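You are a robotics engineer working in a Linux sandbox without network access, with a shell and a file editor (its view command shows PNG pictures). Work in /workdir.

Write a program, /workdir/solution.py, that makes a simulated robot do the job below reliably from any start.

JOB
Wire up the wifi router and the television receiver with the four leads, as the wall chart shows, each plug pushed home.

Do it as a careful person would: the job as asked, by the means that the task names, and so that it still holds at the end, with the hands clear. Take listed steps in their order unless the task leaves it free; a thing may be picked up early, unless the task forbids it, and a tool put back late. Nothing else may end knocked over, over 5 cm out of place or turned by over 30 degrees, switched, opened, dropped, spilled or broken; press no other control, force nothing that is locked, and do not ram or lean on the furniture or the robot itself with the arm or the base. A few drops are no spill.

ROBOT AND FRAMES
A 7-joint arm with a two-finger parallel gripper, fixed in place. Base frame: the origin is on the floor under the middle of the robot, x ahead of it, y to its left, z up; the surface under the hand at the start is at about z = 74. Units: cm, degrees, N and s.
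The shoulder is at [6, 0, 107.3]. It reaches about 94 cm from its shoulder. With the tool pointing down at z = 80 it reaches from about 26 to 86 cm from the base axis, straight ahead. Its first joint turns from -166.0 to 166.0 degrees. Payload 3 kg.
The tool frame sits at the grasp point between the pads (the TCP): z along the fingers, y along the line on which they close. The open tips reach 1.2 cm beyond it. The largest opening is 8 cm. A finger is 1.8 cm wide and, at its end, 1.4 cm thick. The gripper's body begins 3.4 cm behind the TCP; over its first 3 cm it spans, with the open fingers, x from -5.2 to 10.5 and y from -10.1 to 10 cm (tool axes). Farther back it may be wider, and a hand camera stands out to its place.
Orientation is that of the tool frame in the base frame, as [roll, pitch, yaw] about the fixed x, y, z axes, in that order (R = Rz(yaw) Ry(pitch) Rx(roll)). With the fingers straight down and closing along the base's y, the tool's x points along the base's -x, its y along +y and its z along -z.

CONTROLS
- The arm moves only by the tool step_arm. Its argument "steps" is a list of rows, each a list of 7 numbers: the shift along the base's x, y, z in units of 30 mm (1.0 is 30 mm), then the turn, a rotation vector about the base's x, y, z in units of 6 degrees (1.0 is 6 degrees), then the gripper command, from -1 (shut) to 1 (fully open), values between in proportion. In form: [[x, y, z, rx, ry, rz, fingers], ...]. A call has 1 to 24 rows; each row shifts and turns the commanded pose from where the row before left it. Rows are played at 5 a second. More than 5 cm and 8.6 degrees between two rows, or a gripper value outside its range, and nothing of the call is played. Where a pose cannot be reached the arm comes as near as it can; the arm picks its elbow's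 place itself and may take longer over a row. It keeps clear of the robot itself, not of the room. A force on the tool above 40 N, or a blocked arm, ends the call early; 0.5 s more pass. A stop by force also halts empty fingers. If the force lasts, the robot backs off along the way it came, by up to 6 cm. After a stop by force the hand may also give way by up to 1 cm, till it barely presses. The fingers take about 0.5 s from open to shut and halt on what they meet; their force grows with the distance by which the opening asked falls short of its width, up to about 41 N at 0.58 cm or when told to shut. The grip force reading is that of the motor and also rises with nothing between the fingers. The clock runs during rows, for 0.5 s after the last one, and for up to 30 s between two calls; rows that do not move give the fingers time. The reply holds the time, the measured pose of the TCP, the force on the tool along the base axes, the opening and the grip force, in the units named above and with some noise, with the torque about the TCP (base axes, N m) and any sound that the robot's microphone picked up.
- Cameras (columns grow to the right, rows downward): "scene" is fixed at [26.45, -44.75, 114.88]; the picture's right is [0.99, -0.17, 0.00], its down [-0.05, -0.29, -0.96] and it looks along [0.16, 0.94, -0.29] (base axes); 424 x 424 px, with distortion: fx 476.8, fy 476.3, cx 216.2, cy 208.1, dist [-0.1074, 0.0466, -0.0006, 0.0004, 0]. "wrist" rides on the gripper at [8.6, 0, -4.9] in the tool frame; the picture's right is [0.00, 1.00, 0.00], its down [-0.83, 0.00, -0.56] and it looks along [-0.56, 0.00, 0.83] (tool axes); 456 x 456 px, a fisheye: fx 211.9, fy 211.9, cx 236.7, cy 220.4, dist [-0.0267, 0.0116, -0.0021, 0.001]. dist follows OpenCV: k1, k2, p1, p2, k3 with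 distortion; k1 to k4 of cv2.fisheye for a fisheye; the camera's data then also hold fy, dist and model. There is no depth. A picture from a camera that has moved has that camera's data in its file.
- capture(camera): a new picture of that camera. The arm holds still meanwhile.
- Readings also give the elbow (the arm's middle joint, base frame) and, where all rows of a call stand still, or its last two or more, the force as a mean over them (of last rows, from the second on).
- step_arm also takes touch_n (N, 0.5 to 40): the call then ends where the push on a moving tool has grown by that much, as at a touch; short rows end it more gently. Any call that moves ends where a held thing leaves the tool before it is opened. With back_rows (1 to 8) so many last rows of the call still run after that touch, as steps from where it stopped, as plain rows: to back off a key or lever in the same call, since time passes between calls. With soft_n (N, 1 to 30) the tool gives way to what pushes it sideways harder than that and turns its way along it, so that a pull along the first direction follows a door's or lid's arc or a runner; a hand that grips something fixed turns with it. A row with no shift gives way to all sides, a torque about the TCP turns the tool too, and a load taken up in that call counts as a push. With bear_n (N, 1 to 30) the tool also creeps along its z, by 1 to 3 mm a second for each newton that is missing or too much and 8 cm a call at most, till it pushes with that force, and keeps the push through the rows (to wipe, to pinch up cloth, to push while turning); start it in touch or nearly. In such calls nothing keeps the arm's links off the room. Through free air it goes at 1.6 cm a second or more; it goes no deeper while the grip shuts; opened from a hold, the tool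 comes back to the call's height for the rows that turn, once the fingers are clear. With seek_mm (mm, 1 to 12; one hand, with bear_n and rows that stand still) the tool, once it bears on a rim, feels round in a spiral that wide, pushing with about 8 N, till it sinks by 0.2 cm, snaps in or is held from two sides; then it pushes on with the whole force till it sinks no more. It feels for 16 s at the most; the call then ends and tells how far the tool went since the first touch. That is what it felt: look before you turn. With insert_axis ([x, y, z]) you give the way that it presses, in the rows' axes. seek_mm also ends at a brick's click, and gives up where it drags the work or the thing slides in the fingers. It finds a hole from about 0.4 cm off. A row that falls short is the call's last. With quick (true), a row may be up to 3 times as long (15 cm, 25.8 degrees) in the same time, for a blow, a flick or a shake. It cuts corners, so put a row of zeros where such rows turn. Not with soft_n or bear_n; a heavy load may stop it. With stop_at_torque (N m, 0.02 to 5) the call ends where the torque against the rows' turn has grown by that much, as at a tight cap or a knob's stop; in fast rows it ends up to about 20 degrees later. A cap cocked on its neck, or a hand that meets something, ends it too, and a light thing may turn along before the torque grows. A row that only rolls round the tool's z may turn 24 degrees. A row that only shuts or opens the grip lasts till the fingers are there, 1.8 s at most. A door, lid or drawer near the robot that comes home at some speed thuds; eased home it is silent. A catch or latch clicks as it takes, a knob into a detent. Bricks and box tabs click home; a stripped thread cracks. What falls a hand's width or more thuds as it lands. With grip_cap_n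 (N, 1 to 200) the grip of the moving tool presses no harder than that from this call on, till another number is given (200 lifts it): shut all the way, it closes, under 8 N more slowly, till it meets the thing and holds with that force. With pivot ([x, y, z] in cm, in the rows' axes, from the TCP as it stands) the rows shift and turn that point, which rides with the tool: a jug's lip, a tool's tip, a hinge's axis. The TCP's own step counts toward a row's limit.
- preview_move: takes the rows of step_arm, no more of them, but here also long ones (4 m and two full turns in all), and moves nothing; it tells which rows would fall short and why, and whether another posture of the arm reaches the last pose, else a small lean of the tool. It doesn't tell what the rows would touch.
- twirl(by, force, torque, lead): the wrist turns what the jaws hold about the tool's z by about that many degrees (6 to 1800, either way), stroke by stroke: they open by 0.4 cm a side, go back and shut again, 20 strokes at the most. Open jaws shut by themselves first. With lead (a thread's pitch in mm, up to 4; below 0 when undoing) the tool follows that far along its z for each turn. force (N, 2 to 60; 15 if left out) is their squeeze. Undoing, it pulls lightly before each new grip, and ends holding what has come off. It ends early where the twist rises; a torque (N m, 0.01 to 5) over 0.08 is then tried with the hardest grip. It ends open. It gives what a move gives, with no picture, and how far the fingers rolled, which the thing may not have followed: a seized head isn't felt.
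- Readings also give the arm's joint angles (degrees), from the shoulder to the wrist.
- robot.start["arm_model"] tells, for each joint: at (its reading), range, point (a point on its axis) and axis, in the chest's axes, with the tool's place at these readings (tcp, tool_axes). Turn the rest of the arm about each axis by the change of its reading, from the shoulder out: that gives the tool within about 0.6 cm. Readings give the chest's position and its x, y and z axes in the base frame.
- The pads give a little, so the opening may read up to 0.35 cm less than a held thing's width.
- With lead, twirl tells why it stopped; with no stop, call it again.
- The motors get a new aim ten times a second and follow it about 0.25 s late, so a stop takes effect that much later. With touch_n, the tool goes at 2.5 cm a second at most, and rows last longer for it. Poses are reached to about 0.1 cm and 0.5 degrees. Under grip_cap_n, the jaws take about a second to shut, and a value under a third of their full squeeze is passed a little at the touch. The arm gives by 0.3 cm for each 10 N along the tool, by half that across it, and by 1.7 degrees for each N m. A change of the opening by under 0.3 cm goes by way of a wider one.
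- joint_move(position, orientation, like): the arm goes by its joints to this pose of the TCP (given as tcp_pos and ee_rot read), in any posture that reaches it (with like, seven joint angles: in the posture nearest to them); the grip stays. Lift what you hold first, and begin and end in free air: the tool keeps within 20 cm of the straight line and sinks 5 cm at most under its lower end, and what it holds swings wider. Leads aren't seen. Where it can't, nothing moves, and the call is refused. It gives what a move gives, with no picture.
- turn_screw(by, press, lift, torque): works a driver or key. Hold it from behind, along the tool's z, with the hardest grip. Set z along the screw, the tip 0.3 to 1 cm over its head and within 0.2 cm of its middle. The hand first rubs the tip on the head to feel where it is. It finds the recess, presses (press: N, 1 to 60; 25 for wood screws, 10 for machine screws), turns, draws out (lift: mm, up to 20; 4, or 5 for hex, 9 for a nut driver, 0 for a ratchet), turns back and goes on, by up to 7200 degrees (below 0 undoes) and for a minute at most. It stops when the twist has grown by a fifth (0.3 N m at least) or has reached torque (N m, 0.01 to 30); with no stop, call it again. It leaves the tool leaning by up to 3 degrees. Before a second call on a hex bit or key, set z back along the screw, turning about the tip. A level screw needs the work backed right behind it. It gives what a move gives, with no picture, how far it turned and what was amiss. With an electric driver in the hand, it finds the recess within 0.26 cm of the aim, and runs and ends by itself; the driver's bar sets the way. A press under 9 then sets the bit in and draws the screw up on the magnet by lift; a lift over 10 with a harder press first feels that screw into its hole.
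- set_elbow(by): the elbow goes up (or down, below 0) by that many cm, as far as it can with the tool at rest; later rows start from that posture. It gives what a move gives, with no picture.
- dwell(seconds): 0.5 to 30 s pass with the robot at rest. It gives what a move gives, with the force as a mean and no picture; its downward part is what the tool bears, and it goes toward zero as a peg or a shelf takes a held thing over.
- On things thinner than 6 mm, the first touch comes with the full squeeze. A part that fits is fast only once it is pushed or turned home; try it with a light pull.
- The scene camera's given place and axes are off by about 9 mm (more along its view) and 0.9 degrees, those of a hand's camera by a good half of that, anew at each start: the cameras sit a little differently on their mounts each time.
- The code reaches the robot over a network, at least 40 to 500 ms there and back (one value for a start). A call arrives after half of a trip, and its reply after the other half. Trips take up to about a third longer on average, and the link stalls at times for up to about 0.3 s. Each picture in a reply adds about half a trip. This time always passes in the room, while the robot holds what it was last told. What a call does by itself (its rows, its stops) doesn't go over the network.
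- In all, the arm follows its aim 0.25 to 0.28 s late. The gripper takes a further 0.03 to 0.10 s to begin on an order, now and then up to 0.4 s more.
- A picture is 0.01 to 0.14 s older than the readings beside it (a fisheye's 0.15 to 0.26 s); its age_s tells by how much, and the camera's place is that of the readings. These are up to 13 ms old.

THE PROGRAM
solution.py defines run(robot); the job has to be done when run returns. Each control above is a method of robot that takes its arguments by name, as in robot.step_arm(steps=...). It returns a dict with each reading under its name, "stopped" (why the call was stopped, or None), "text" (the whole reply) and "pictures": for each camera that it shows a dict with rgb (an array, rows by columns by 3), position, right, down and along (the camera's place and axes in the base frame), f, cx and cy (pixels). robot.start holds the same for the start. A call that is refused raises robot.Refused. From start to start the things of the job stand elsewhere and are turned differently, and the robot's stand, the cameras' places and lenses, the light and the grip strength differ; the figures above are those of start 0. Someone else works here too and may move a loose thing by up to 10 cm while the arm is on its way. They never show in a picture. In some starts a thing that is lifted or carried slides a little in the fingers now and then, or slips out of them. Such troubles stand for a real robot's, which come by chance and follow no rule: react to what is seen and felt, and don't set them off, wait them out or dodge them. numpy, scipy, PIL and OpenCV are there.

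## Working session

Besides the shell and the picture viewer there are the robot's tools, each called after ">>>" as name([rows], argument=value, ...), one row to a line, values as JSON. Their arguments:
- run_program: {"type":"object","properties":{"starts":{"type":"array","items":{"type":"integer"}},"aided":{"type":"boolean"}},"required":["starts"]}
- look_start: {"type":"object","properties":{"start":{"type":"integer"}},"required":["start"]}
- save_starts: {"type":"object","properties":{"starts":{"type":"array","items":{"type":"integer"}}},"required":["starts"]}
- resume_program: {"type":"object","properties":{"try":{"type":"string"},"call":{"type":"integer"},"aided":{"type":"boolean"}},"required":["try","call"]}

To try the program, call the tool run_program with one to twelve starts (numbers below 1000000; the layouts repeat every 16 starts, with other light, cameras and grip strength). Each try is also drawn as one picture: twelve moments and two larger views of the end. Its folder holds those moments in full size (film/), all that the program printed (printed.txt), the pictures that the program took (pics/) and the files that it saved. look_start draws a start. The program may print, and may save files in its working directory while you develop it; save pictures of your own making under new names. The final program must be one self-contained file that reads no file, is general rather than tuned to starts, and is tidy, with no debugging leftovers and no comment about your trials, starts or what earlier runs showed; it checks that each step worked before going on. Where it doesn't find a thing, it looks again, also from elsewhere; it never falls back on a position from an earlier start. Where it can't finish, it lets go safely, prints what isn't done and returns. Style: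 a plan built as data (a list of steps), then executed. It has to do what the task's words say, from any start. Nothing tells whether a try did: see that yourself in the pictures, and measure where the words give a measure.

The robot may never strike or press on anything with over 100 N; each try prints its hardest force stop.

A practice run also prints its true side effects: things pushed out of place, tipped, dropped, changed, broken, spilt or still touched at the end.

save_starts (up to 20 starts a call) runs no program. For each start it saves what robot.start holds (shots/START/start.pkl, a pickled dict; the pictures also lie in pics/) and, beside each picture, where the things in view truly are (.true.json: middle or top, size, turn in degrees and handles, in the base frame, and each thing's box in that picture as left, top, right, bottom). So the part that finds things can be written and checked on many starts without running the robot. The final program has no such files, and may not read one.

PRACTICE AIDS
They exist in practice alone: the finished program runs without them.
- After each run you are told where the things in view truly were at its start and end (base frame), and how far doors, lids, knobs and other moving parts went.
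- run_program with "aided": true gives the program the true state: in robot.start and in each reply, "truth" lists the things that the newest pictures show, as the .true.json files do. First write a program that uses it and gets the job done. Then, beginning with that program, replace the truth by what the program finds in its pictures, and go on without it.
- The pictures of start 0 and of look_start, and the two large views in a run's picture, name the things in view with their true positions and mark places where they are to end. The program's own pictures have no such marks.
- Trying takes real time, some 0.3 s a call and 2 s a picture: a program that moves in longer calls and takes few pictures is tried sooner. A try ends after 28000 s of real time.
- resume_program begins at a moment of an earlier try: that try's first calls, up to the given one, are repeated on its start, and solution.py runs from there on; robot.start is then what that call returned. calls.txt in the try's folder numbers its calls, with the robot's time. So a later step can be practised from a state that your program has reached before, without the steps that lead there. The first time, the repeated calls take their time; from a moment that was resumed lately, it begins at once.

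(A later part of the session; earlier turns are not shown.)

```bash
cd /workdir && cat runs/018_start91/dbg.txt | head -150; echo ------; cat runs/018_start91/printed.txt
```

```text
bench [45.79, 44.79, 74.03] shoulder [3.6, -59.8]
[14 1456s] scene red IN IN | bla 20,-18,0.6/-4,1,-20 34,-18,0.8/-53,-7,21 | yel IN IN | blu -35,-12,0.7/-2,-1,6 -6,-6,0.7/-25,0,13 ['yel>blu']
[20 1467s] plug black 0 [19.5, -17.8] -4.0 err None
[29 1493s] push panel SCREEN True True 2.04 [0.06, 0.16, -0.05]
[47 1516s] scene red IN IN | bla IN 29,-18,0.8/-118,-9,-8 | yel IN IN | blu -35,-12,0.7/-2,-2,6 -6,-6,0.7/-26,1,12 ['yel>blu']
   hindered black 1 False move black still_awkward [33.2, 7.2, 5.9, 9.6, -0.3, 3.0]
[47 1516s] drag ('black', [23.3, -16.3, 2.3], -68, 4.0, 0.0, [-1.4, -1.4])
     ! 59 heard: thud
[72 1559s] scene red IN IN | bla IN 27,-20,0.8/-115,-17,-0 | yel IN IN | blu -35,-12,0.7/-2,-1,6 -6,-6,0.7/-26,2,13 ['yel>blu']
   hindered black 1 False move black still_awkward [32.8, 9.5, 4.5, 7.2, -0.0, 3.0]
[72 1559s] drag ('black', [21.7, -19.0, 2.6], -71, 4.0, 0.0, [-1.9, -0.5])
[97 1602s] scene red IN IN | bla IN 26,-21,0.7/-112,-15,5 | yel IN IN | blu -35,-12,0.7/-2,-1,5 -6,-6,0.7/-25,1,12 ['yel>blu']
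[103 1613s] plug black 1 [25.8, -20.8] -113.0 err None
[113 1643s] push receiver VIDEO False False 2.04 [0.01, -0.32, 0.2]
[118 1656s] push receiver VIDEO False False 2.04 [0.06, -0.3, 0.23]
[123 1680s] push receiver VIDEO False False 2.04 [0.07, -0.32, 0.19]
LAY black
PRINT black lead: the black plug does not go into receiver VIDEO; looking again
[144 1710s] scene red IN IN | bla IN 22,-7,0.8/-31,-16,10 | yel IN IN | blu -35,-12,0.6/-2,-1,5 -6,-6,0.7/-25,1,13 ['yel>blu']
   hindered black 1 False move black still_awkward [21.4, 0.2, 9.1, 19.8, 4.9, 3.0]
[144 1710s] drag ('black', [19.7, -14.8, 2.2], -10, 4.0, 0.0, [-1.0, -1.7])
[169 1752s] scene red IN IN | bla IN 29,-19,0.7/-109,-16,9 | yel IN IN | blu -36,-12,0.7/-2,-2,6 -6,-6,0.7/-26,1,14 ['yel>blu']
   hindered black 1 False move black still_awkward [33.5, 7.6, 5.6, 9.1, 0.1, 3.0]
[169 1752s] drag ('black', [15.7, -15.5, 0.6], 57, 4.0, 0.0, [-3.9, 1.0])
[194 1794s] scene red IN IN | bla IN 26,-17,0.7/-94,-12,-31 | yel IN IN | blu -35,-12,0.7/-2,-2,6 -6,-6,0.7/-26,1,13 ['yel>blu']
[200 1805s] plug black 1 [25.6, -16.9] -94.0 err None
[209 1830s] push receiver VIDEO True True 2.01 [0.02, -0.15, 0.17]
[227 1854s] scene red IN IN | bla IN IN | yel IN IN | blu -35,-12,0.7/-2,-2,5 -6,-6,0.7/-26,1,14 ['yel>blu']
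PRESS panel SCREEN -0.19999999999999973 -0.09999999999999964
[233 1884s] push panel SCREEN True False 2.02 [0.02, 0.0, 0.1]
[251 1908s] scene red IN IN | bla IN IN | yel IN IN | blu -35,-12,0.7/-2,-1,6 -6,-6,0.7/-25,1,13 ['yel>blu']
   hindered blue 1 False move blue still_awkward [-1.4, -0.5, 8.7, 21.3, 5.5, -3.0]
[251 1908s] drag ('blue', [-15.0, -21.6, 0.3], 111, 0.3, 0.0, [17.4, -4.7])
     posture 275 [-4.0, -3.0, 54.0, 152.0, 4.0, 20.0, 2.0] [46.0, -2.0, 4.0, 152.0, -2.0, 20.0, 6.0] None
[279 1961s] scene red IN IN | bla IN IN | yel IN IN | blu -28,-15,0.8/46,1,9 -2,-12,0.8/46,1,-1 ['yel>blu']
[285 1970s] plug blue 1 [-1.9, -11.6] 46.0 err None
[296 2009s] push receiver LAN True True 1.52 [0.05, 0.11, 0.01]
[314 2032s] scene red IN IN | bla IN IN | yel IN IN | blu -9,-11,0.9/48,8,5 IN ['yel>blu']
   hindered blue 0 False move blue still_awkward [-1.0, 2.1, 6.4, 16.1, 3.2, -3.0]
[314 2032s] drag ('blue', [-5.4, -14.2, 0.4], 49, 0.3, 0.0, [5.8, -1.6])
[339 2072s] scene red IN IN | bla IN IN | yel IN IN | blu -3,-13,0.8/47,2,3 IN ['red>yel', 'red>yel']
[345 2081s] plug blue 0 [-3.2, -12.6] 47.0 err None
[354 2106s] push panel FILMS True True 1.5 [0.03, 0.06, 0.03]
[372 2129s] scene red IN IN | bla IN IN | yel IN IN | blu IN IN ['red>yel', 'red>yel']
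PRESS receiver LAN -0.24999999999999978 -0.24999999999999978
[378 2152s] push receiver LAN True False 1.53 [-0.01, 0.02, 0.07]
[396 2175s] scene red IN IN | bla IN IN | yel IN IN | blu IN IN ['red>yel', 'red>yel']
PRINT Done: all eight plugs are home.
------
black lead: the black plug does not go into receiver VIDEO; looking again
Done: all eight plugs are home.
```

```bash
cd /workdir && cat src/a_head.py src/b_view.py src/c_bench.py
```

```text
"""Wire the router and the television receiver to the network panel as the wall chart shows.

Lengths are in cm and angles in degrees. The bench frame has its origin on the desk under the
panel's middle socket: x runs along the boxes to the right, y into the wall and z up. A heading
is a turn about z, zero facing the wall.
"""
from dataclasses import dataclass, replace
from functools import cache
from itertools import combinations, product

import cv2
import numpy as np
from scipy import ndimage, sparse
from scipy.sparse.csgraph import dijkstra
from scipy.optimize import least_squares
from scipy.spatial import cKDTree
from scipy.spatial.transform import Rotation

UP = np.array([0.0, 0.0, 1.0])
INWARD = np.array([0.0, 1.0, 0.0])
ROUGH_DESK_Z = 74.0

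# The equipment, in the bench frame.
SOCKET_Z = 3.6
SOCKETS = {
    "router WAN": (-31.0, "network"), "router LAN": (-26.0, "network"), "router POWER": (-21.0, "power"),
    "panel POWER": (-10.0, "power"), "panel WIFI": (-5.0, "network"), "panel PHONE": (0.0, "network"),
    "panel FILMS": (5.0, "network"), "panel SCREEN": (10.0, "video"),
    "receiver VIDEO": (21.0, "video"), "receiver USB": (26.0, "usb"), "receiver LAN": (31.0, "network"),
}
MOUTHS = {"network": (1.4, 1.0), "power": (0.75, 0.75), "video": (1.6, 0.62), "usb": (1.45, 0.65)}
WALL_Y = 10.5
CHART_SCALE = 0.818
CHART_LINES_Z = (17.2, 18.3)
CHART_INKS = {"red": (0.1, 1.0, 1.0), "black": (1.0, 1.0, 1.0), "yellow": (0.0, 0.2, 1.0), "blue": (1.0, 0.5, 0.0)}

# Coarse look of the bench: x range, y range, z range, samples along each, brightness, warmth.
PATCHES = [
    ((-32, -20), (1.5, 6.5), (7, 7), (6, 3, 1), 1.0, 0.2),
    ((-32, -20), (0, 0), (1.5, 5.5), (6, 1, 2), 0.8, 0.3),
    ((-11, 11), (1.5, 6.5), (7.5, 7.5), (8, 3, 1), 0.6, 0.0),
    ((-11, 11), (0, 0), (1.5, 5.5), (8, 1, 2), 0.4, 0.2),
    ((20, 32), (1.5, 6.5), (7, 7), (6, 3, 1), 0.2, 0.1),
    ((20, 32), (0, 0), (1.5, 5.5), (6, 1, 2), 0.15, 0.4),
    ((-42, 42), (-26, -2), (0, 0), (12, 4, 1), 0.5, 1.0),
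    ((-40, 40), (-1.5, -1.5), (0, 0), (16, 1, 1), 0.45, 1.0),
    ((-40, 40), (WALL_Y, WALL_Y), (9.5, 9.5), (16, 1, 1), 0.65, 0.3),
    ((-27, 27), (WALL_Y, WALL_Y), (15, 15), (10, 1, 1), 0.7, 0.3),
    ((-9, 9), (WALL_Y, WALL_Y), (21, 24), (4, 1, 2), 0.35, 0.2),
    ((17, 26), (WALL_Y, WALL_Y), (21, 24), (4, 1, 2), 0.18, 0.2),
]


class Trouble(Exception):
    """A step did not work out."""


def turn(axis, degrees):
    return Rotation.from_euler(axis, degrees, degrees=True).as_matrix()


def twist_of(axes):
    return Rotation.from_matrix(axes).as_rotvec(degrees=True)


def wrap(degrees):
    return (degrees + 180.0) % 360.0 - 180.0


def unit(vector):
    return vector / (np.linalg.norm(vector, axis=-1, keepdims=True) + 1e-12)


def cross(a, b):
    return a[..., 0] * b[..., 1] - a[..., 1] * b[..., 0]


def heading_of(direction):
    return np.degrees(np.arctan2(-direction[..., 0], direction[..., 1]))


def winding(directions):
    """The angle through which a series of directions turns."""
    return wrap(np.diff(heading_of(directions))).sum(-1)


@dataclass(frozen=True)
class Pose:
    """A place and the axes (columns) of a frame."""
    at: np.ndarray
    axes: np.ndarray

    def __matmul__(self, other):
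        return Pose(self.apply(other.at), self.axes @ other.axes)

    def apply(self, points):
        return np.asarray(points, float) @ self.axes.T + self.at

    def inverse(self):
        return Pose(-self.at @ self.axes, self.axes.T)

    def shifted(self, by):
        return Pose(self.at + by, self.axes)


def small_pose(six):
    """The pose of a shift and a rotation vector in degrees."""
    return Pose(np.array(six[:3], float), Rotation.from_rotvec(six[3:6], degrees=True).as_matrix())


def hand_pose(at, heading=0.0, lean=0.0, bank=0.0):
    """Fingers down, the camera behind them looking along the heading, the wrist leaning back and to the right."""
    down = np.array([[0.0, -1.0, 0.0], [-1.0, 0.0, 0.0], [0.0, 0.0, -1.0]])
    return Pose(np.array(at, float), turn("z", heading) @ turn("x", lean) @ turn("y", bank) @ down)


# ---------------------------------------------------------------------------------- pictures

@dataclass(frozen=True)
class View:
    """A picture with its lens and the pose of its camera."""
    rgb: np.ndarray
    lens: dict
    pose: Pose
    hand: Pose = None

    @staticmethod
    def of(picture, hand=None):
        left, _, right = np.linalg.svd(np.array([picture[k] for k in ("right", "down", "along")], float).T)
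        lens = {k: picture.get(k) for k in ("f", "fy", "cx", "cy", "dist", "model")}
        return View(np.asarray(picture["rgb"], np.float32), lens,
                    Pose(np.array(picture["position"], float), left @ right), hand)

    def project(self, points):
        local = (np.asarray(points, float) - self.pose.at) @ self.pose.axes
        x, y, z = local[..., 0], local[..., 1], local[..., 2]
        k = self.lens["dist"] if self.lens["dist"] is not None else np.zeros(5)
        if self.lens["model"] == "fisheye":
            radius = np.hypot(x, y) + 1e-9
            angle = np.arctan2(radius, z)
            square = angle * angle
            scale = angle * (1 + square * (k[0] + square * (k[1] + square * (k[2] + square * k[3])))) / radius
        else:
            z = np.maximum(z, 1e-3)
            square = np.minimum((x * x + y * y) / (z * z), 1.0)
            scale = (1 + square * (k[0] + square * k[1])) / z
        return np.stack([x * scale * self.lens["f"] + self.lens["cx"],
                         y * scale * (self.lens["fy"] or self.lens["f"]) + self.lens["cy"]], -1)

    def inside(self, pixels):
        rows, columns = self.rgb.shape[:2]
        x, y = pixels[..., 0], pixels[..., 1]
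        within = (x > 1) & (y > 1) & (x < columns - 2) & (y < rows - 2)
        if self.lens["model"] == "fisheye":
            within &= np.hypot(x - self.lens["cx"], y - self.lens["cy"]) < 1.06 * self.lens["f"]
        return within

    def sees(self, points, gap=None):
        """Whether points are in the picture and, with the fingers' gap given, not behind the hand."""
        seen = self.inside(self.project(points))
        if self.hand is not None and gap is not None:
            into_hand = self.hand.inverse()
            eye = into_hand.apply(self.pose.at)
            ray = into_hand.apply(points) - eye
            seen &= ray[..., 2] > -0.27 * ray[..., 0]
            for x in (1.2, -1.2):
                _, y, z = np.moveaxis(eye + ray * ((x - eye[0]) / np.minimum(ray[..., :1], -1e-6)), -1, 0)
                outer = gap / 2 + 1.8 + np.clip(-0.6 - z, 0.0, 3.0)
                seen &= ~((z < 1.65) & (np.abs(y) > gap / 2 - 0.4) & (np.abs(y) < outer))
        return seen

    def rays(self):
        """The direction of each pixel of a fisheye picture."""
        rows, columns = np.indices(self.rgb.shape[:2])
        flat = np.dstack([(columns - self.lens["cx"]) / self.lens["f"],
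                          (rows - self.lens["cy"]) / (self.lens["fy"] or self.lens["f"])])
        angles = np.linspace(0.0, 1.7, 200)
        radii = angles * np.polyval([*self.lens["dist"][3::-1], 1.0], angles ** 2)
        angle = np.interp(np.linalg.norm(flat, axis=-1, keepdims=True), radii, angles)
        return np.dstack([unit(flat) * np.sin(angle), np.cos(angle)]) @ self.pose.axes.T

    def sample(self, points, image=None, how=cv2.INTER_LINEAR):
        """The image at a 2D array of points."""
        pixels = self.project(points).astype(np.float32)
        return cv2.remap(self.rgb if image is None else image, pixels[..., 0], pixels[..., 1], how)


def grid(xs, ys, zs):
    return np.stack(np.meshgrid(xs, ys, zs, indexing="ij"), -1).squeeze()


def peak(score):
    """The place of a 2D array's maximum, to a fraction of a cell, and its value."""
    i, j = np.unravel_index(score.argmax(), score.shape)
    if not (0 < i < score.shape[0] - 1 and 0 < j < score.shape[1] - 1):
        return np.array([i, j], float), 0.0
    lines = score[i - 1:i + 2, j], score[i, j - 1:j + 2]
    return np.array([i, j]) + [0.5 * (a - c) / min(a - 2 * b + c, -1e-9) for a, b, c in lines], score[i, j]


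# ---------------------------------------------------------------------------------- the bench

def bench_likeness(views, places):
    """How well the pictures fit a bench at each place (x, y, heading), from -1 to 1."""
    points, wanted = [], []
    for xs, ys, zs, counts, brightness, warmth in PATCHES:
        patch = grid(*(np.linspace(*span, count) for span, count in zip((xs, ys, zs), counts))).reshape(-1, 3)
        points.append(patch)
        wanted.append(np.tile([np.log(brightness), warmth], (len(patch), 1)))
    points, wanted = np.vstack(points), np.vstack(wanted).astype(np.float32)
    total, weight = np.zeros(len(places)), np.zeros(len(places))
    for view in views:
        logs = np.log(cv2.GaussianBlur(view.rgb, (0, 0), 1.5) + 8.0)
        tones = np.dstack([logs.mean(2), logs[..., 0] - logs[..., 2]])
        for first in range(0, len(places), 2000):
            part = slice(first, first + 2000)
            x, y, heading = places[part].T[..., None]
            cos, sin = np.cos(np.radians(heading)), np.sin(np.radians(heading))
            world = np.stack(np.broadcast_arrays(x + cos * points[:, 0] - sin * points[:, 1],
                                                 y + sin * points[:, 0] + cos * points[:, 1],
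                                                 ROUGH_DESK_Z + points[:, 2]), -1)
            pixels = view.project(world).astype(np.float32)
            seen = view.inside(pixels)
            if view.hand is not None:
                seen &= pixels[..., 1] < view.lens["cy"] + 0.7 * view.lens["f"]
            seen = seen[..., None].astype(np.float32)
            count = seen.sum(1, keepdims=True) + 1e-3
            found = cv2.remap(tones, pixels[..., 0], pixels[..., 1], cv2.INTER_LINEAR)
            a, b = ((v - (v * seen).sum(1, keepdims=True) / count) * seen for v in (found, wanted))
            match = (a * b).sum(1) / np.sqrt(((a * a).sum(1) + 1.0) * ((b * b).sum(1) + 1.0))
            share = count.ravel() / len(points)
            total[part] += match.mean(1) * share
            weight[part] += share
    return total / np.maximum(weight, 0.6 * len(views))


def locate_bench(views):
    """Search all round the robot for the row of boxes; gives its pose in the base frame and the fit."""
    aside, ahead, heading = grid(np.arange(-45, 46, 3.0), np.arange(39, 94, 3.0),
                                 np.arange(-180, 180, 5.0)).reshape(-1, 3).T
    cos, sin = np.cos(np.radians(heading)), np.sin(np.radians(heading))
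    places = np.c_[cos * aside - sin * ahead, sin * aside + cos * ahead, heading]
    steps = grid(*[np.arange(-2.0, 3.0)] * 3).reshape(-1, 3)
    for keep, size in ((20, 1.2), (3, 0.5), (1, 0.25)):
        best = places[np.argsort(-bench_likeness(views, places))[:keep]]
        places = (best[:, None] + steps * size).reshape(-1, 3)
    fits = bench_likeness(views, places)
    x, y, heading = places[fits.argmax()]
    return Pose(np.array([x, y, ROUGH_DESK_Z]), turn("z", heading)), fits.max()


CELL = 0.05


def socket_likeness(view, name, reach, depth=0.0):
    """How much each place (x, z) within reach of a socket's own looks like that socket."""
    x, kind = SOCKETS[name]
    width, height = MOUTHS[kind]
    half_x, half_z, margin = 25, 19, int(round(reach / CELL))
    across, up = np.abs(grid(np.arange(-half_x, half_x + 1), np.arange(-half_z, half_z + 1), 0)[..., :2]
                        * CELL).transpose(2, 0, 1)
    beyond = np.hypot(across, up) - width / 2 if kind == "power" else np.maximum(across - width / 2, up - height / 2)
    outlined = name.startswith("receiver")
    pattern = np.exp(-(beyond / 0.07) ** 2) if outlined else np.clip(0.5 + beyond / CELL, 0, 1)
    ray = np.array([x, depth, SOCKET_Z]) - view.pose.at
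    blur = 0.7 * np.linalg.norm(ray) / view.lens["f"] / CELL
    pattern = ndimage.gaussian_filter(pattern, blur * np.hypot(ray[[0, 2]], ray[1]) / ray[1], mode="nearest")
    points = grid(x + CELL * np.arange(-half_x - margin, half_x + margin + 1), depth,
                  SOCKET_Z + CELL * np.arange(-half_z - margin, half_z + margin + 1))
    patch = view.sample(points, view.rgb.mean(2), cv2.INTER_CUBIC)
    return cv2.matchTemplate(patch, pattern.astype(np.float32), cv2.TM_CCOEFF_NORMED)


def match_socket_row(view):
    """How the whole row of sockets is shifted and turned from where it is thought to be, and how well it fits."""
    best, reach, step = (0.0, np.zeros(6)), 6.0, 0.5
    margin = int(round(reach / CELL))
    names = [name for name in SOCKETS if not name.startswith("receiver")]

    @cache
    def likeness(name, steps):
        fits = socket_likeness(view, name, reach, steps * step)[:, margin - 35:margin + 36]
        return (ndimage.maximum_filter(fits, 5) + fits) / 2

    for depth in np.arange(-5.0, 5.1, step):
        for heading in np.arange(-5.0, 5.1, 1.0):
            slope = np.tan(np.radians(heading))
            fits = [likeness(name, round((depth + slope * SOCKETS[name][0]) / step)) for name in names]
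            place, fit = peak(np.mean(fits, 0))
            if fit > best[0]:
                best = fit, np.array([(place[0] - margin) * CELL, depth, (place[1] - 35) * CELL, 0, 0, heading])
    return small_pose(best[1]), best[0]


def find_sockets(view, reach, gap):
    """The pixel of each socket that shows clearly."""
    found = {}
    for name, (x, _) in SOCKETS.items():
        centre = np.array([x, 0.0, SOCKET_Z])
        ray = centre - view.pose.at
        around = centre + grid([-1.2, 0, 1.2], 0, [-0.9, 0.9]).reshape(-1, 3)
        if np.linalg.norm(ray) > 32 or unit(ray)[1] < 0.55 or not view.sees(around, gap).all():
            continue
        place, fit = peak(socket_likeness(view, name, reach))
        if fit > (0.55 if name.startswith("receiver") else 0.75):
            aside, up = place * CELL - reach
            found[name] = view.project(centre + [aside, 0.0, up])
    return found


def fit_bench(sightings, bench):
    """Fit the bench's pose and the hand camera's seat to sockets seen in views (base frame)."""
    def poses(values):
        return bench @ small_pose([*values[:3], 0, 0, values[3]]), small_pose(values[4:])

    def misfit(values):
        frame, seat = poses(values)
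        errors = [(replace(view, pose=view.pose @ seat).project(
            frame.apply([[SOCKETS[name][0], 0.0, SOCKET_Z] for name in found])) - list(found.values())).ravel()
            for view, found in sightings]
        expected = [(frame.at[2] - ROUGH_DESK_Z) / 1.0, *(values[4:7] / 0.8), *(values[7:] / 0.8)]
        return np.concatenate([*errors, 0.3 * np.array(expected)])

    result = least_squares(misfit, np.zeros(10), loss="soft_l1", f_scale=0.4)
    return *poses(result.x), float(np.median(np.abs(result.fun[:-7])))


def chart_line(view, name):
    """The colour of the line that the wall chart draws down from a socket, or None."""
    x = CHART_SCALE * SOCKETS[name][0]
    strip = np.log(view.sample(grid(np.arange(x - 1.1, x + 1.1, 0.1), WALL_Y, np.linspace(*CHART_LINES_Z, 6))) + 10.0)
    ink = np.quantile(strip.reshape(-1, 3), 0.75, axis=0) - strip
    strength = np.sort(ink.max(2), 1)[:, 1]
    if strength.max() < 0.3:
        return None
    absorbed = unit(ink[strength.argmax()].mean(0))
    return max(CHART_INKS, key=lambda colour: absorbed @ unit(np.array(CHART_INKS[colour])))


def read_chart(views):
    """For each lead its two sockets, the left one first; None unless the reading makes sense."""
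    lines = {name: chart_line(min(views, key=lambda view: abs(view.pose.at[0] - CHART_SCALE * x)), name)
             for name, (x, _) in SOCKETS.items()}
    wiring = {colour: [name for name in SOCKETS if lines[name] == colour] for colour in LEADS}
    fits = all([SOCKETS[name][1] for name in names] == [LEADS[colour]] * 2 for colour, names in wiring.items())
    return wiring if fits else None
```

```bash
cd /workdir && cat src/d_leads.py
```

```text
# ---------------------------------------------------------------------------------- the leads

@dataclass(frozen=True)
class PlugShape:
    """A plug's frame is in the middle of its body: x across, y toward the nose, z up."""
    width: float
    height: float
    length: float
    nose_length: float
    nose_width: float
    nose_height: float

    @property
    def tip(self):
        return np.array([0.0, self.length / 2 + self.nose_length, 0.0])

    @property
    def tail(self):
        return np.array([0.0, -self.length / 2 - BOOT_LENGTH, 0.0])


SHAPES = {"network": PlugShape(1.6, 1.5, 3.0, 1.2, 1.2, 0.8),
          "power": PlugShape(1.3, 1.3, 3.0, 0.95, 0.55, 0.55),
          "video": PlugShape(2.1, 1.3, 3.0, 0.9, 1.4, 0.45)}
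LEADS = {"red": "power", "black": "video", "yellow": "network", "blue": "network"}
CABLE_LENGTHS = {"red": 27.8, "black": 27.8, "yellow": 47.7, "blue": 47.7}
CABLE_RADIUS = 0.27
BOOT_LENGTH = 1.2
DESK_FRONT_Y, DESK_HALF_X = -29.0, 44.5
STEP = 0.4


def desk_tone(view, gap):
    """The desk's log colour in a picture, which tells the light."""
    points = grid(np.arange(-43, 43, 0.7), np.arange(DESK_FRONT_Y + 2, -1, 0.7), 0)
    ray = points - view.pose.at
    weight = view.sees(points, gap) / np.linalg.norm(ray, axis=-1) ** 2
    logs = np.log(view.sample(points) + 10.0).reshape(-1, 3)
    order = np.argsort(logs, axis=0)
    middle = (np.cumsum(weight.ravel()[order], 0) < weight.sum() / 2).sum(0)
    return np.take_along_axis(logs, order, 0)[np.minimum(middle, len(logs) - 1), range(3)]


def over(value, limit, width):
    """A soft step from 0 to 1."""
    return np.clip(0.5 + (value - limit) / width, 0.0, 1.0).astype(np.float32)


@dataclass(frozen=True)
class Sight:
    """A view with, for each lead, how far each pixel has its colour and whether that can be trusted."""
    view: View
    gap: float
    masks: dict
    trust: dict

    @staticmethod
    def of(view, gap):
        logs = np.log(view.rgb + 10.0) - desk_tone(view, gap)
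        light, redder, bluer = logs.mean(-1), logs[..., 0] - logs[..., 1], logs[..., 2] - logs[..., 1]
        cold = bluer - redder
        eye, rays = view.pose.at, view.rays()
        behind = eye + rays * (eye[2] / np.maximum(-rays[..., 2:], 1e-3))
        on_desk = behind[..., 1] > DESK_FRONT_Y + 0.3
        masks = {"red": over(redder + 0.35 * bluer, 0.36, 0.4),
                 "yellow": over(-bluer - 0.5 * redder, 0.42, 0.45) * over(-redder, -0.35, 0.2),
                 "blue": over(cold, 0.8, 0.5) * over(-redder, 0.25, 0.2),
                 "black": over(cold - 0.45 * light, 0.55, 0.35) * over(-light, 0.12, 0.25)}
        masks["yellow"] *= np.maximum(on_desk, over(logs[..., 1], 0.05, 0.3))
        masks["black"] *= 1 - cv2.dilate(over(cold, 1.05, 0.2), np.ones((5, 5)))
        dark_line = cv2.morphologyEx(np.minimum(light, 0.15), cv2.MORPH_BLACKHAT, np.ones((9, 9)))
        coloured = cv2.dilate(np.maximum(masks["red"], masks["blue"]), np.ones((5, 5)))
        masks["black"] = np.maximum(masks["black"], over(dark_line, 0.5, 0.3) * np.clip(1 - 2 * coloured, 0, 1))
        clear = view.sees(eye + 20.0 * rays, gap)
        trust = {colour: clear.astype(np.float32) for colour in LEADS}
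        trust["black"] *= on_desk & (behind[..., 1] < -0.3) & (np.abs(behind[..., 0]) < DESK_HALF_X - 1)
        return Sight(view, gap, masks, trust)

    def mask(self, colour, points):
        """The colour's mask at a 2D array of points, and where it can be trusted."""
        both = self.view.sample(points, np.dstack([self.masks[colour], self.trust[colour]]))
        return both[..., 0], both[..., 1] > 0.99


MAP_CELL = 0.2
MAP_X, MAP_Y = np.arange(-48, 48, MAP_CELL), np.arange(-40, 0, MAP_CELL)
LEVELS = np.arange(0.25, 4.7, 0.3)


def carve(sights):
    """For each lead, how surely each cell of the space over the desk has its colour in all pictures."""
    shape = (len(LEVELS), len(MAP_X), len(MAP_Y), len(LEADS))
    total, weight = np.full(shape, 0.03 * np.log(0.2), np.float32), np.full(shape, 0.03, np.float32)
    for sight in sights:
        masks, trust = (np.dstack([layers[colour] for colour in LEADS]) for layers in (sight.masks, sight.trust))
        bright = cv2.dilate(masks * np.float32([colour != "black" for colour in LEADS]), np.ones((3, 3)))
        hidden = np.clip(bright.sum(-1, keepdims=True) - bright, 0, 1) * (1 - masks)
        trust = trust * (1 - 0.9 * hidden)
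        logs = np.log(0.06 + 0.94 * np.minimum(cv2.GaussianBlur(masks, (0, 0), 0.6) * 1.15, 1.0))
        near = slice(*np.searchsorted(MAP_X, sight.view.pose.at[0] + np.array([-30, 30])))
        for level, height in enumerate(LEVELS):
            points = grid(MAP_X[near], MAP_Y, height).astype(np.float32)
            pixels = sight.view.project(points).astype(np.float32)
            nearness = np.minimum(500.0 / ((points - sight.view.pose.at) ** 2).sum(-1, keepdims=True), 1.0) ** 2
            share = cv2.remap(trust, pixels, None, cv2.INTER_LINEAR) * nearness.astype(np.float32)
            total[level, near] += share * cv2.remap(logs, pixels, None, cv2.INTER_LINEAR)
            weight[level, near] += share
    volumes = np.exp(total / weight) * (1 - 0.02 * LEVELS.astype(np.float32))[:, None, None, None]
    return dict(zip(LEADS, np.moveaxis(volumes, -1, 0)))


def map_cells(points):
    return (np.asarray(points)[..., :2] - [MAP_X[0], MAP_Y[0]]) / MAP_CELL


def resample(line, step):
    along = np.r_[0.0, np.cumsum(np.linalg.norm(np.diff(line, axis=0), axis=1))]
    places = np.linspace(0.0, along[-1], max(int(round(along[-1] / step)), 1) + 1)
    return np.stack([np.interp(places, along, values) for values in line.T], 1)


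def map_index(point):
    size = len(MAP_X), len(MAP_Y)
    return np.ravel_multi_index(np.clip(np.round(map_cells(point)).astype(int), 2, np.subtract(size, 3)), size)


def ways_back(layer, start):
    """For each cell of a map, the next cell on the best-coloured way to a point."""
    cost = 1.0 / (0.02 + (0.5 * layer + 0.5 * ndimage.gaussian_filter(layer, 1.0)) ** 3)
    index = np.arange(cost.size).reshape(cost.shape)
    steps = (1, 0), (0, 1), (1, 1), (1, -1)
    first = np.concatenate([index[1:-1, 1:-1].ravel()] * 4)
    second = np.concatenate([np.roll(index, step, (0, 1))[1:-1, 1:-1].ravel() for step in steps])
    lengths = np.repeat(np.linalg.norm(steps, axis=1), len(first) // 4) * (cost.flat[first] + cost.flat[second])
    graph = sparse.csr_matrix((lengths, (first, second)), shape=(cost.size, cost.size))
    before = dijkstra(graph, directed=False, indices=map_index(start), return_predecessors=True)[1]
    return np.where(before < 0, index.ravel(), before)


def trace_cable(volume, start, end=None):
    """The centre line of a cable from a point to another, or as far as it runs, and the share of it that shows."""
    layer = volume.max(0)
    before = ways_back(layer, start)
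    if end is None:
        gain, jump = np.where(before == np.arange(layer.size), 0.0, layer.ravel() - 0.4), before
        for _ in range(10):
            gain, jump = gain + gain[jump], jump[jump]
    path = [gain.argmax() if end is None else map_index(end)] * 2
    while before[path[-1]] != path[-1]:
        path.append(before[path[-1]])
    i, j = np.unravel_index(path[::-1], layer.shape)
    column = ndimage.gaussian_filter1d(volume[:, i, j], 4.0, axis=1) ** 8
    heights = ndimage.median_filter(LEVELS @ column / column.sum(0), 15, mode="nearest")
    line = ndimage.gaussian_filter1d(np.c_[MAP_X[i], MAP_Y[j], heights], 2.5, axis=0, mode="nearest")
    return resample(line, STEP), float((layer[i, j] > 0.4).mean())


def far_plug(volume, start, shape):
    """A rough pose for the plug at the far end of the cable that runs from a point."""
    line = trace_cable(volume, start)[0][-11:]
    ahead = unit((line[-1] - line[0]) * [1, 1, 0])
    front = np.r_[line[-1, :2], max(line[0, 2], shape.height / 2)]
    return Pose(front - shape.length / 2 * ahead, turn("z", heading_of(ahead)))


def spot_plugs(volume, shape):
    """The poses of plug-like places in a lead's volume, best first."""
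    thick = np.minimum(volume[:-3], volume[3:])
    solid, anything = thick.max(0), volume.max(0)
    cells = np.arange(-18, 19) * MAP_CELL
    best, headings = np.full(solid.shape, -1.0, np.float32), np.zeros(solid.shape)
    for heading in range(-180, 180, 10):
        x, y = np.moveaxis(grid(cells, cells, 0) @ turn("z", heading), -1, 0)[:2]
        x, half, end = np.abs(x), shape.width / 2, shape.length / 2
        body = [(0.8, (x < half - 0.1) & (np.abs(y) < end - 0.1)),
                (-0.45, (x > half + 0.3) & (x < half + 0.8) & (np.abs(y) < end)),
                (-0.25, (x > 0.6) & (x < half + 0.4) & (y < -end - 0.6) & (y > -end - 1.8)),
                (-0.3, (x < half) & (y > end + 1.1) & (y < end + 1.8))]
        tail = [(0.25, (x < 0.25) & (y < -end - 0.5) & (y > -end - 2.1))]
        score = sum(cv2.filter2D(layer, -1, sum(w * part / part.sum() for w, part in parts).astype(np.float32))
                    for layer, parts in ((solid, body), (anything, tail)))
        headings[score > best] = heading
        best = np.maximum(best, score)
    best[np.abs(MAP_X) > DESK_HALF_X] = 0.0
    spots = []
    for i, j in np.argwhere((best == ndimage.maximum_filter(best, 13)) & (best > 0.45)):
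        column = volume[:, max(i - 1, 0):i + 2, max(j - 1, 0):j + 2].mean((1, 2)) ** 4
        height = max(LEVELS @ column / column.sum() - 0.4, shape.height / 2)
        spots.append((float(best[i, j]), Pose(np.array([MAP_X[i], MAP_Y[j], height]), turn("z", headings[i, j]))))
    return [pose for _, pose in sorted(spots, key=lambda spot: -spot[0])]


def to_segment(points, start, end):
    """The distance of points from a segment, and how far along it they are."""
    along = np.clip((points - start) @ (end - start) / ((end - start) @ (end - start) + 1e-12), 0, 1)
    return np.linalg.norm(points - start - along[..., None] * (end - start), axis=-1), along


class Outline:
    """A plug's silhouette in one sight, on a plane through the plug that faces the camera."""

    def __init__(self, sight, colour, pose):
        self.shape = shape = SHAPES[LEADS[colour]]
        self.eye = sight.view.pose.at
        self.range = np.linalg.norm(pose.at - self.eye)
        ahead = unit(pose.at - self.eye)
        right = unit(np.cross(sight.view.pose.axes[:, 1], ahead))
        self.axes = np.c_[right, np.cross(ahead, right), ahead]
        self.pixel = self.range / sight.view.lens["f"]
        cells = np.arange(-3.6, 3.6, max(self.pixel, 0.055))
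        plane = grid(cells, cells, self.range)
        points = self.eye + plane @ self.axes.T
        mask, used = sight.mask(colour, points)
        for other in LEADS:
            if other not in (colour, "black"):
                used &= ~ndimage.binary_dilation(sight.mask(other, points)[0] > 0.5, iterations=2)
        flat, end = plane[..., :2], shape.length / 2
        depth = self.distance(flat, pose)
        used &= depth < 0.5
        cable = self.flatten(pose.apply([[0, -end - BOOT_LENGTH - 0.5, 0], [0, -end - 4, -0.3]]))[0]
        used &= to_segment(flat, *cable)[0] > 0.55
        if colour == "black":
            nose = self.box_distance(flat, pose, (0, end + shape.nose_length / 2, 0),
                                     (shape.nose_width, shape.nose_length, shape.nose_height))
            used &= (nose > 0.25) | (depth < -0.15)
        self.flat, self.mask = flat[used], mask[used]

    def flatten(self, points):
        local = (points - self.eye) @ self.axes
        scale = self.range / np.maximum(local[:, 2], 1.0)
        return local[:, :2] * scale[:, None], scale

    def box_distance(self, flat, pose, middle, size, rounding=0.2):
        corners = middle + grid(*[(-1, 1)] * 3).reshape(-1, 3) * (np.array(size) / 2 - rounding)
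        corners = self.flatten(pose.apply(corners))[0]
        corners = corners[cv2.convexHull(corners.astype(np.float32), returnPoints=False).ravel()]
        edges = list(zip(corners, np.roll(corners, -1, 0)))
        distance = np.min([to_segment(flat, a, b)[0] for a, b in edges], 0)
        inside = np.all([(flat - a) @ [a[1] - b[1], b[0] - a[0]] > 0 for a, b in edges], 0)
        return np.where(inside, -distance, distance) - rounding

    def distance(self, flat, pose):
        """How far points of the plane lie outside the body and its boot."""
        shape = self.shape
        body = self.box_distance(flat, pose, (0, 0, 0), (shape.width, shape.length, shape.height))
        ends, scale = self.flatten(pose.apply([[0, -shape.length / 2, 0], [0, -shape.length / 2 - BOOT_LENGTH, 0]]))
        distance, along = to_segment(flat, *ends)
        return np.minimum(body, distance - (0.43 * scale[0] * (1 - along) + 0.3 * scale[1] * along))

    def drawn(self, pose, blur=0.8):
        return 0.5 - 0.5 * np.tanh(self.distance(self.flat, pose) / (blur * self.pixel))


def fit_plug(sights, colour, guess, spread=(3, 3, 0.3, 6, 6, 60)):
    """Fit a plug's pose, trusting the guess within the spread (shifts and turns in its own axes).

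    Gives the pose and the overlap of the silhouettes in each sight."""
    values, spread = np.zeros(6), np.array(spread, float)
    for blur in (3.0, 1.5, 0.8):
        outlines = [Outline(sight, colour, guess @ small_pose(values)) for sight in sights]
        outlines = [outline for outline in outlines if len(outline.mask) > 60]
        if not outlines:
            return guess, [0.0]

        def misfit(trial):
            pose = guess @ small_pose(trial)
            return np.concatenate([o.drawn(pose, blur) - o.mask for o in outlines] + [0.7 * trial / spread])

        values = least_squares(misfit, values, x_scale=[0.1, 0.1, 0.1, 4, 4, 4], max_nfev=10, ftol=1e-3).x
    pose = guess @ small_pose(values)
    pairs = [(outline.drawn(pose), outline.mask) for outline in outlines]
    return pose, [np.minimum(*pair).sum() / (np.maximum(*pair).sum() + 20.0) for pair in pairs]


@dataclass(frozen=True)
class Lead:
    """A lead's plugs, the left one first, whether each is in its socket, and the line from one to the other."""
    colour: str
    plugs: tuple
    seated: tuple
    line: np.ndarray

    @property
    def shape(self):
        return SHAPES[LEADS[self.colour]]

    def outline(self, skip=None):
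        """Points on the lead, each standing for a ball of the cable's radius; skip leaves out those near a place."""
        shape = self.shape
        half = np.array([shape.width, shape.length, shape.height]) / 2 - CABLE_RADIUS
        body = grid(np.linspace(-half[0], half[0], 3), np.linspace(-half[1], half[1], 5), half[2]).reshape(-1, 3)
        nose = shape.tip + grid(np.array([-0.25, 0.25]) * shape.nose_width, [-0.8, -CABLE_RADIUS], 0.1).reshape(-1, 3)
        parts = [plug.apply(np.vstack([body, nose])) for plug in self.plugs]
        points = np.vstack([parts[0], self.line, parts[1]])
        places = np.r_[np.zeros(len(parts[0])), np.arange(len(self.line)), np.full(len(parts[1]), len(self.line) - 1)]
        return points if skip is None else points[np.abs(places - skip) * STEP > 3.6]


def seated_pose(colour, socket):
    return Pose(np.array([SOCKETS[socket][0], -SHAPES[LEADS[colour]].length / 2, SOCKET_Z]), np.eye(3))


def nearest_sights(sights, point, count):
    def awkwardness(sight):
        ray = sight.view.pose.at - point
        return np.linalg.norm(ray[:2]) / ray[2] + 5.0 * (not sight.view.sees(point[None], sight.gap)[0])
    return sorted(sights, key=awkwardness)[:count]


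def is_seated(volume, home, shape):
    points = home.apply(np.linspace(shape.tail, (0, -shape.length / 2, 0), 6))
    cells = [(points[:, 2] - LEVELS[0]) / (LEVELS[1] - LEVELS[0]), *map_cells(points).T]
    return bool(ndimage.map_coordinates(volume, cells, order=1).mean() > 0.6)


def standing_out(sights, colour, socket):
    """How far a seated plug seems to stand out of its socket; it repeats better than it is true."""
    home, trials = seated_pose(colour, socket), np.arange(-0.5, 1.3, 0.025)
    outlines = [Outline(sight, colour, home.shifted(-0.4 * INWARD)) for sight in nearest_sights(sights, home.at, 3)]
    misfits = [sum(((outline.drawn(home.shifted(-out * INWARD)) - outline.mask) ** 2).sum() for outline in outlines)
               for out in trials]
    return float(trials[np.argmin(misfits)])


def loose_plugs(sights, volume, colour, taken):
    """Guesses at a lead's loose plugs, the likeliest first: plugs that show well, then the ends of the cable."""
    shape, wanted = SHAPES[LEADS[colour]], 2 - len(taken)

    def fitted(guess):
        return fit_plug(nearest_sights(sights, guess.at, 3), colour, guess, (1, 1, 0.5, 8, 8, 20))

    def beyond(point):
        guess = far_plug(volume, point, shape)
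        plug, overlaps = fitted(guess)
        return plug if min(overlaps) > 0.45 and np.linalg.norm(plug.at - guess.at) < 1.5 else guess

    spots = [spot for spot in spot_plugs(volume, shape)
             if all(np.linalg.norm((spot.at - home.at)[:2]) > 3.0 for home in taken)]
    clear = []
    for plug, overlaps in map(fitted, spots[:4]):
        if min(overlaps) > 0.62:
            yield from ([*others, plug] for others in combinations(clear, wanted - 1))
            clear.append(plug)
    for known in taken or clear:
        yield [known, beyond(known.apply(shape.tail))][-wanted:]
    if not taken:
        i, j = np.unravel_index(ndimage.gaussian_filter(volume.max(0), 3.0)[20:-20].argmax(), volume.shape[1:])
        first = beyond(np.array([MAP_X[i + 20], MAP_Y[j]]))
        yield [first, beyond(first.apply(shape.tail))]


def find_lead(sights, volume, colour, sockets):
    """The lead of a colour, or None where no two plugs are joined by a cable of the right length."""
    shape = SHAPES[LEADS[colour]]
    homes = [seated_pose(colour, socket) for socket in sockets]
    seated = tuple(is_seated(volume, home, shape) for home in homes)
    taken = [home for home, there in zip(homes, seated) if there]
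    for loose in [[]] if all(seated) else loose_plugs(sights, volume, colour, taken):
        plugs = [home if there else loose.pop() for home, there in zip(homes, seated)]
        cable, shown = trace_cable(volume, *(plug.apply(shape.tail) for plug in plugs))
        if shown > 0.6 and abs(len(cable) * STEP / CABLE_LENGTHS[colour] - 1) < 0.15:
            line = resample(np.vstack([plugs[0].at, plugs[0].apply(shape.tail), cable[2:-2],
                                       plugs[1].apply(shape.tail), plugs[1].at]), STEP)
            bends = winding(np.diff(line[::3], axis=0))
            way = -1 if not taken and bends + 3.0 * (line[-1, 0] - line[0, 0]) < 0 else 1
            at_home = [np.linalg.norm(plug.at - home.at) < 1.0 for plug, home in zip(plugs[::way], homes)]
            return Lead(colour, tuple(plugs[::way]), tuple(map(bool, at_home)), line[::way])
    return None


@dataclass(frozen=True)
class Crossing:
    upper: str
    lower: str
    at: np.ndarray


def upper_evidence(sight, at, arms):
    """Above zero if a crossing shows the first cable's colour, below if the second's; arms are points beside it."""
    cells = np.arange(-2.0, 2.05, 0.1)
    spots = at + grid(cells, cells, 0)
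    fit = np.prod([np.mean([sight.mask(colour, spots + offset)[0] for offset in offsets], 0)
                   for colour, offsets in arms.items()], 0)
    fit = ndimage.gaussian_filter(fit, 1.2)
    spot = spots[np.unravel_index(fit.argmax(), fit.shape)]
    middle = np.log(sight.view.sample(spot[None, None])[0] + 10.0)
    first, second = (np.linalg.norm(np.log(sight.view.sample(spot + offsets[None])[0] + 10.0) - middle, axis=1).min()
                     for offsets in arms.values())
    return fit.max() * (second - first)


def find_crossings(sights, first, second):
    """Where two leads cross, and which is on top there."""
    a, b = first.line[:, None], second.line[None]
    steps_a, steps_b, between = np.diff(a, axis=0), np.diff(b, axis=1), b[:, :-1] - a[:-1]
    shares = np.array([cross(between, steps_b), cross(between, steps_a)]) / (cross(steps_a, steps_b) + 1e-12)
    crossings = []
    for i, j in np.argwhere(((shares >= 0) & (shares < 1)).all(0)):
        at = np.r_[first.line[i, :2], max(first.line[i, 2], second.line[j, 2], 0.65)]
        arms = {lead.colour: (lead.line.take([k - 4, k - 3, k + 3, k + 4], 0, mode="clip") - lead.line[k]) * [1, 1, 0]
                for lead, k in ((first, i), (second, j))}
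        evidence = sum(upper_evidence(sight, at, arms) for sight in nearest_sights(sights, at, 3))
        crossings.append(Crossing(*(list(arms) if evidence > 0 else list(arms)[::-1]), at))
    return crossings
```

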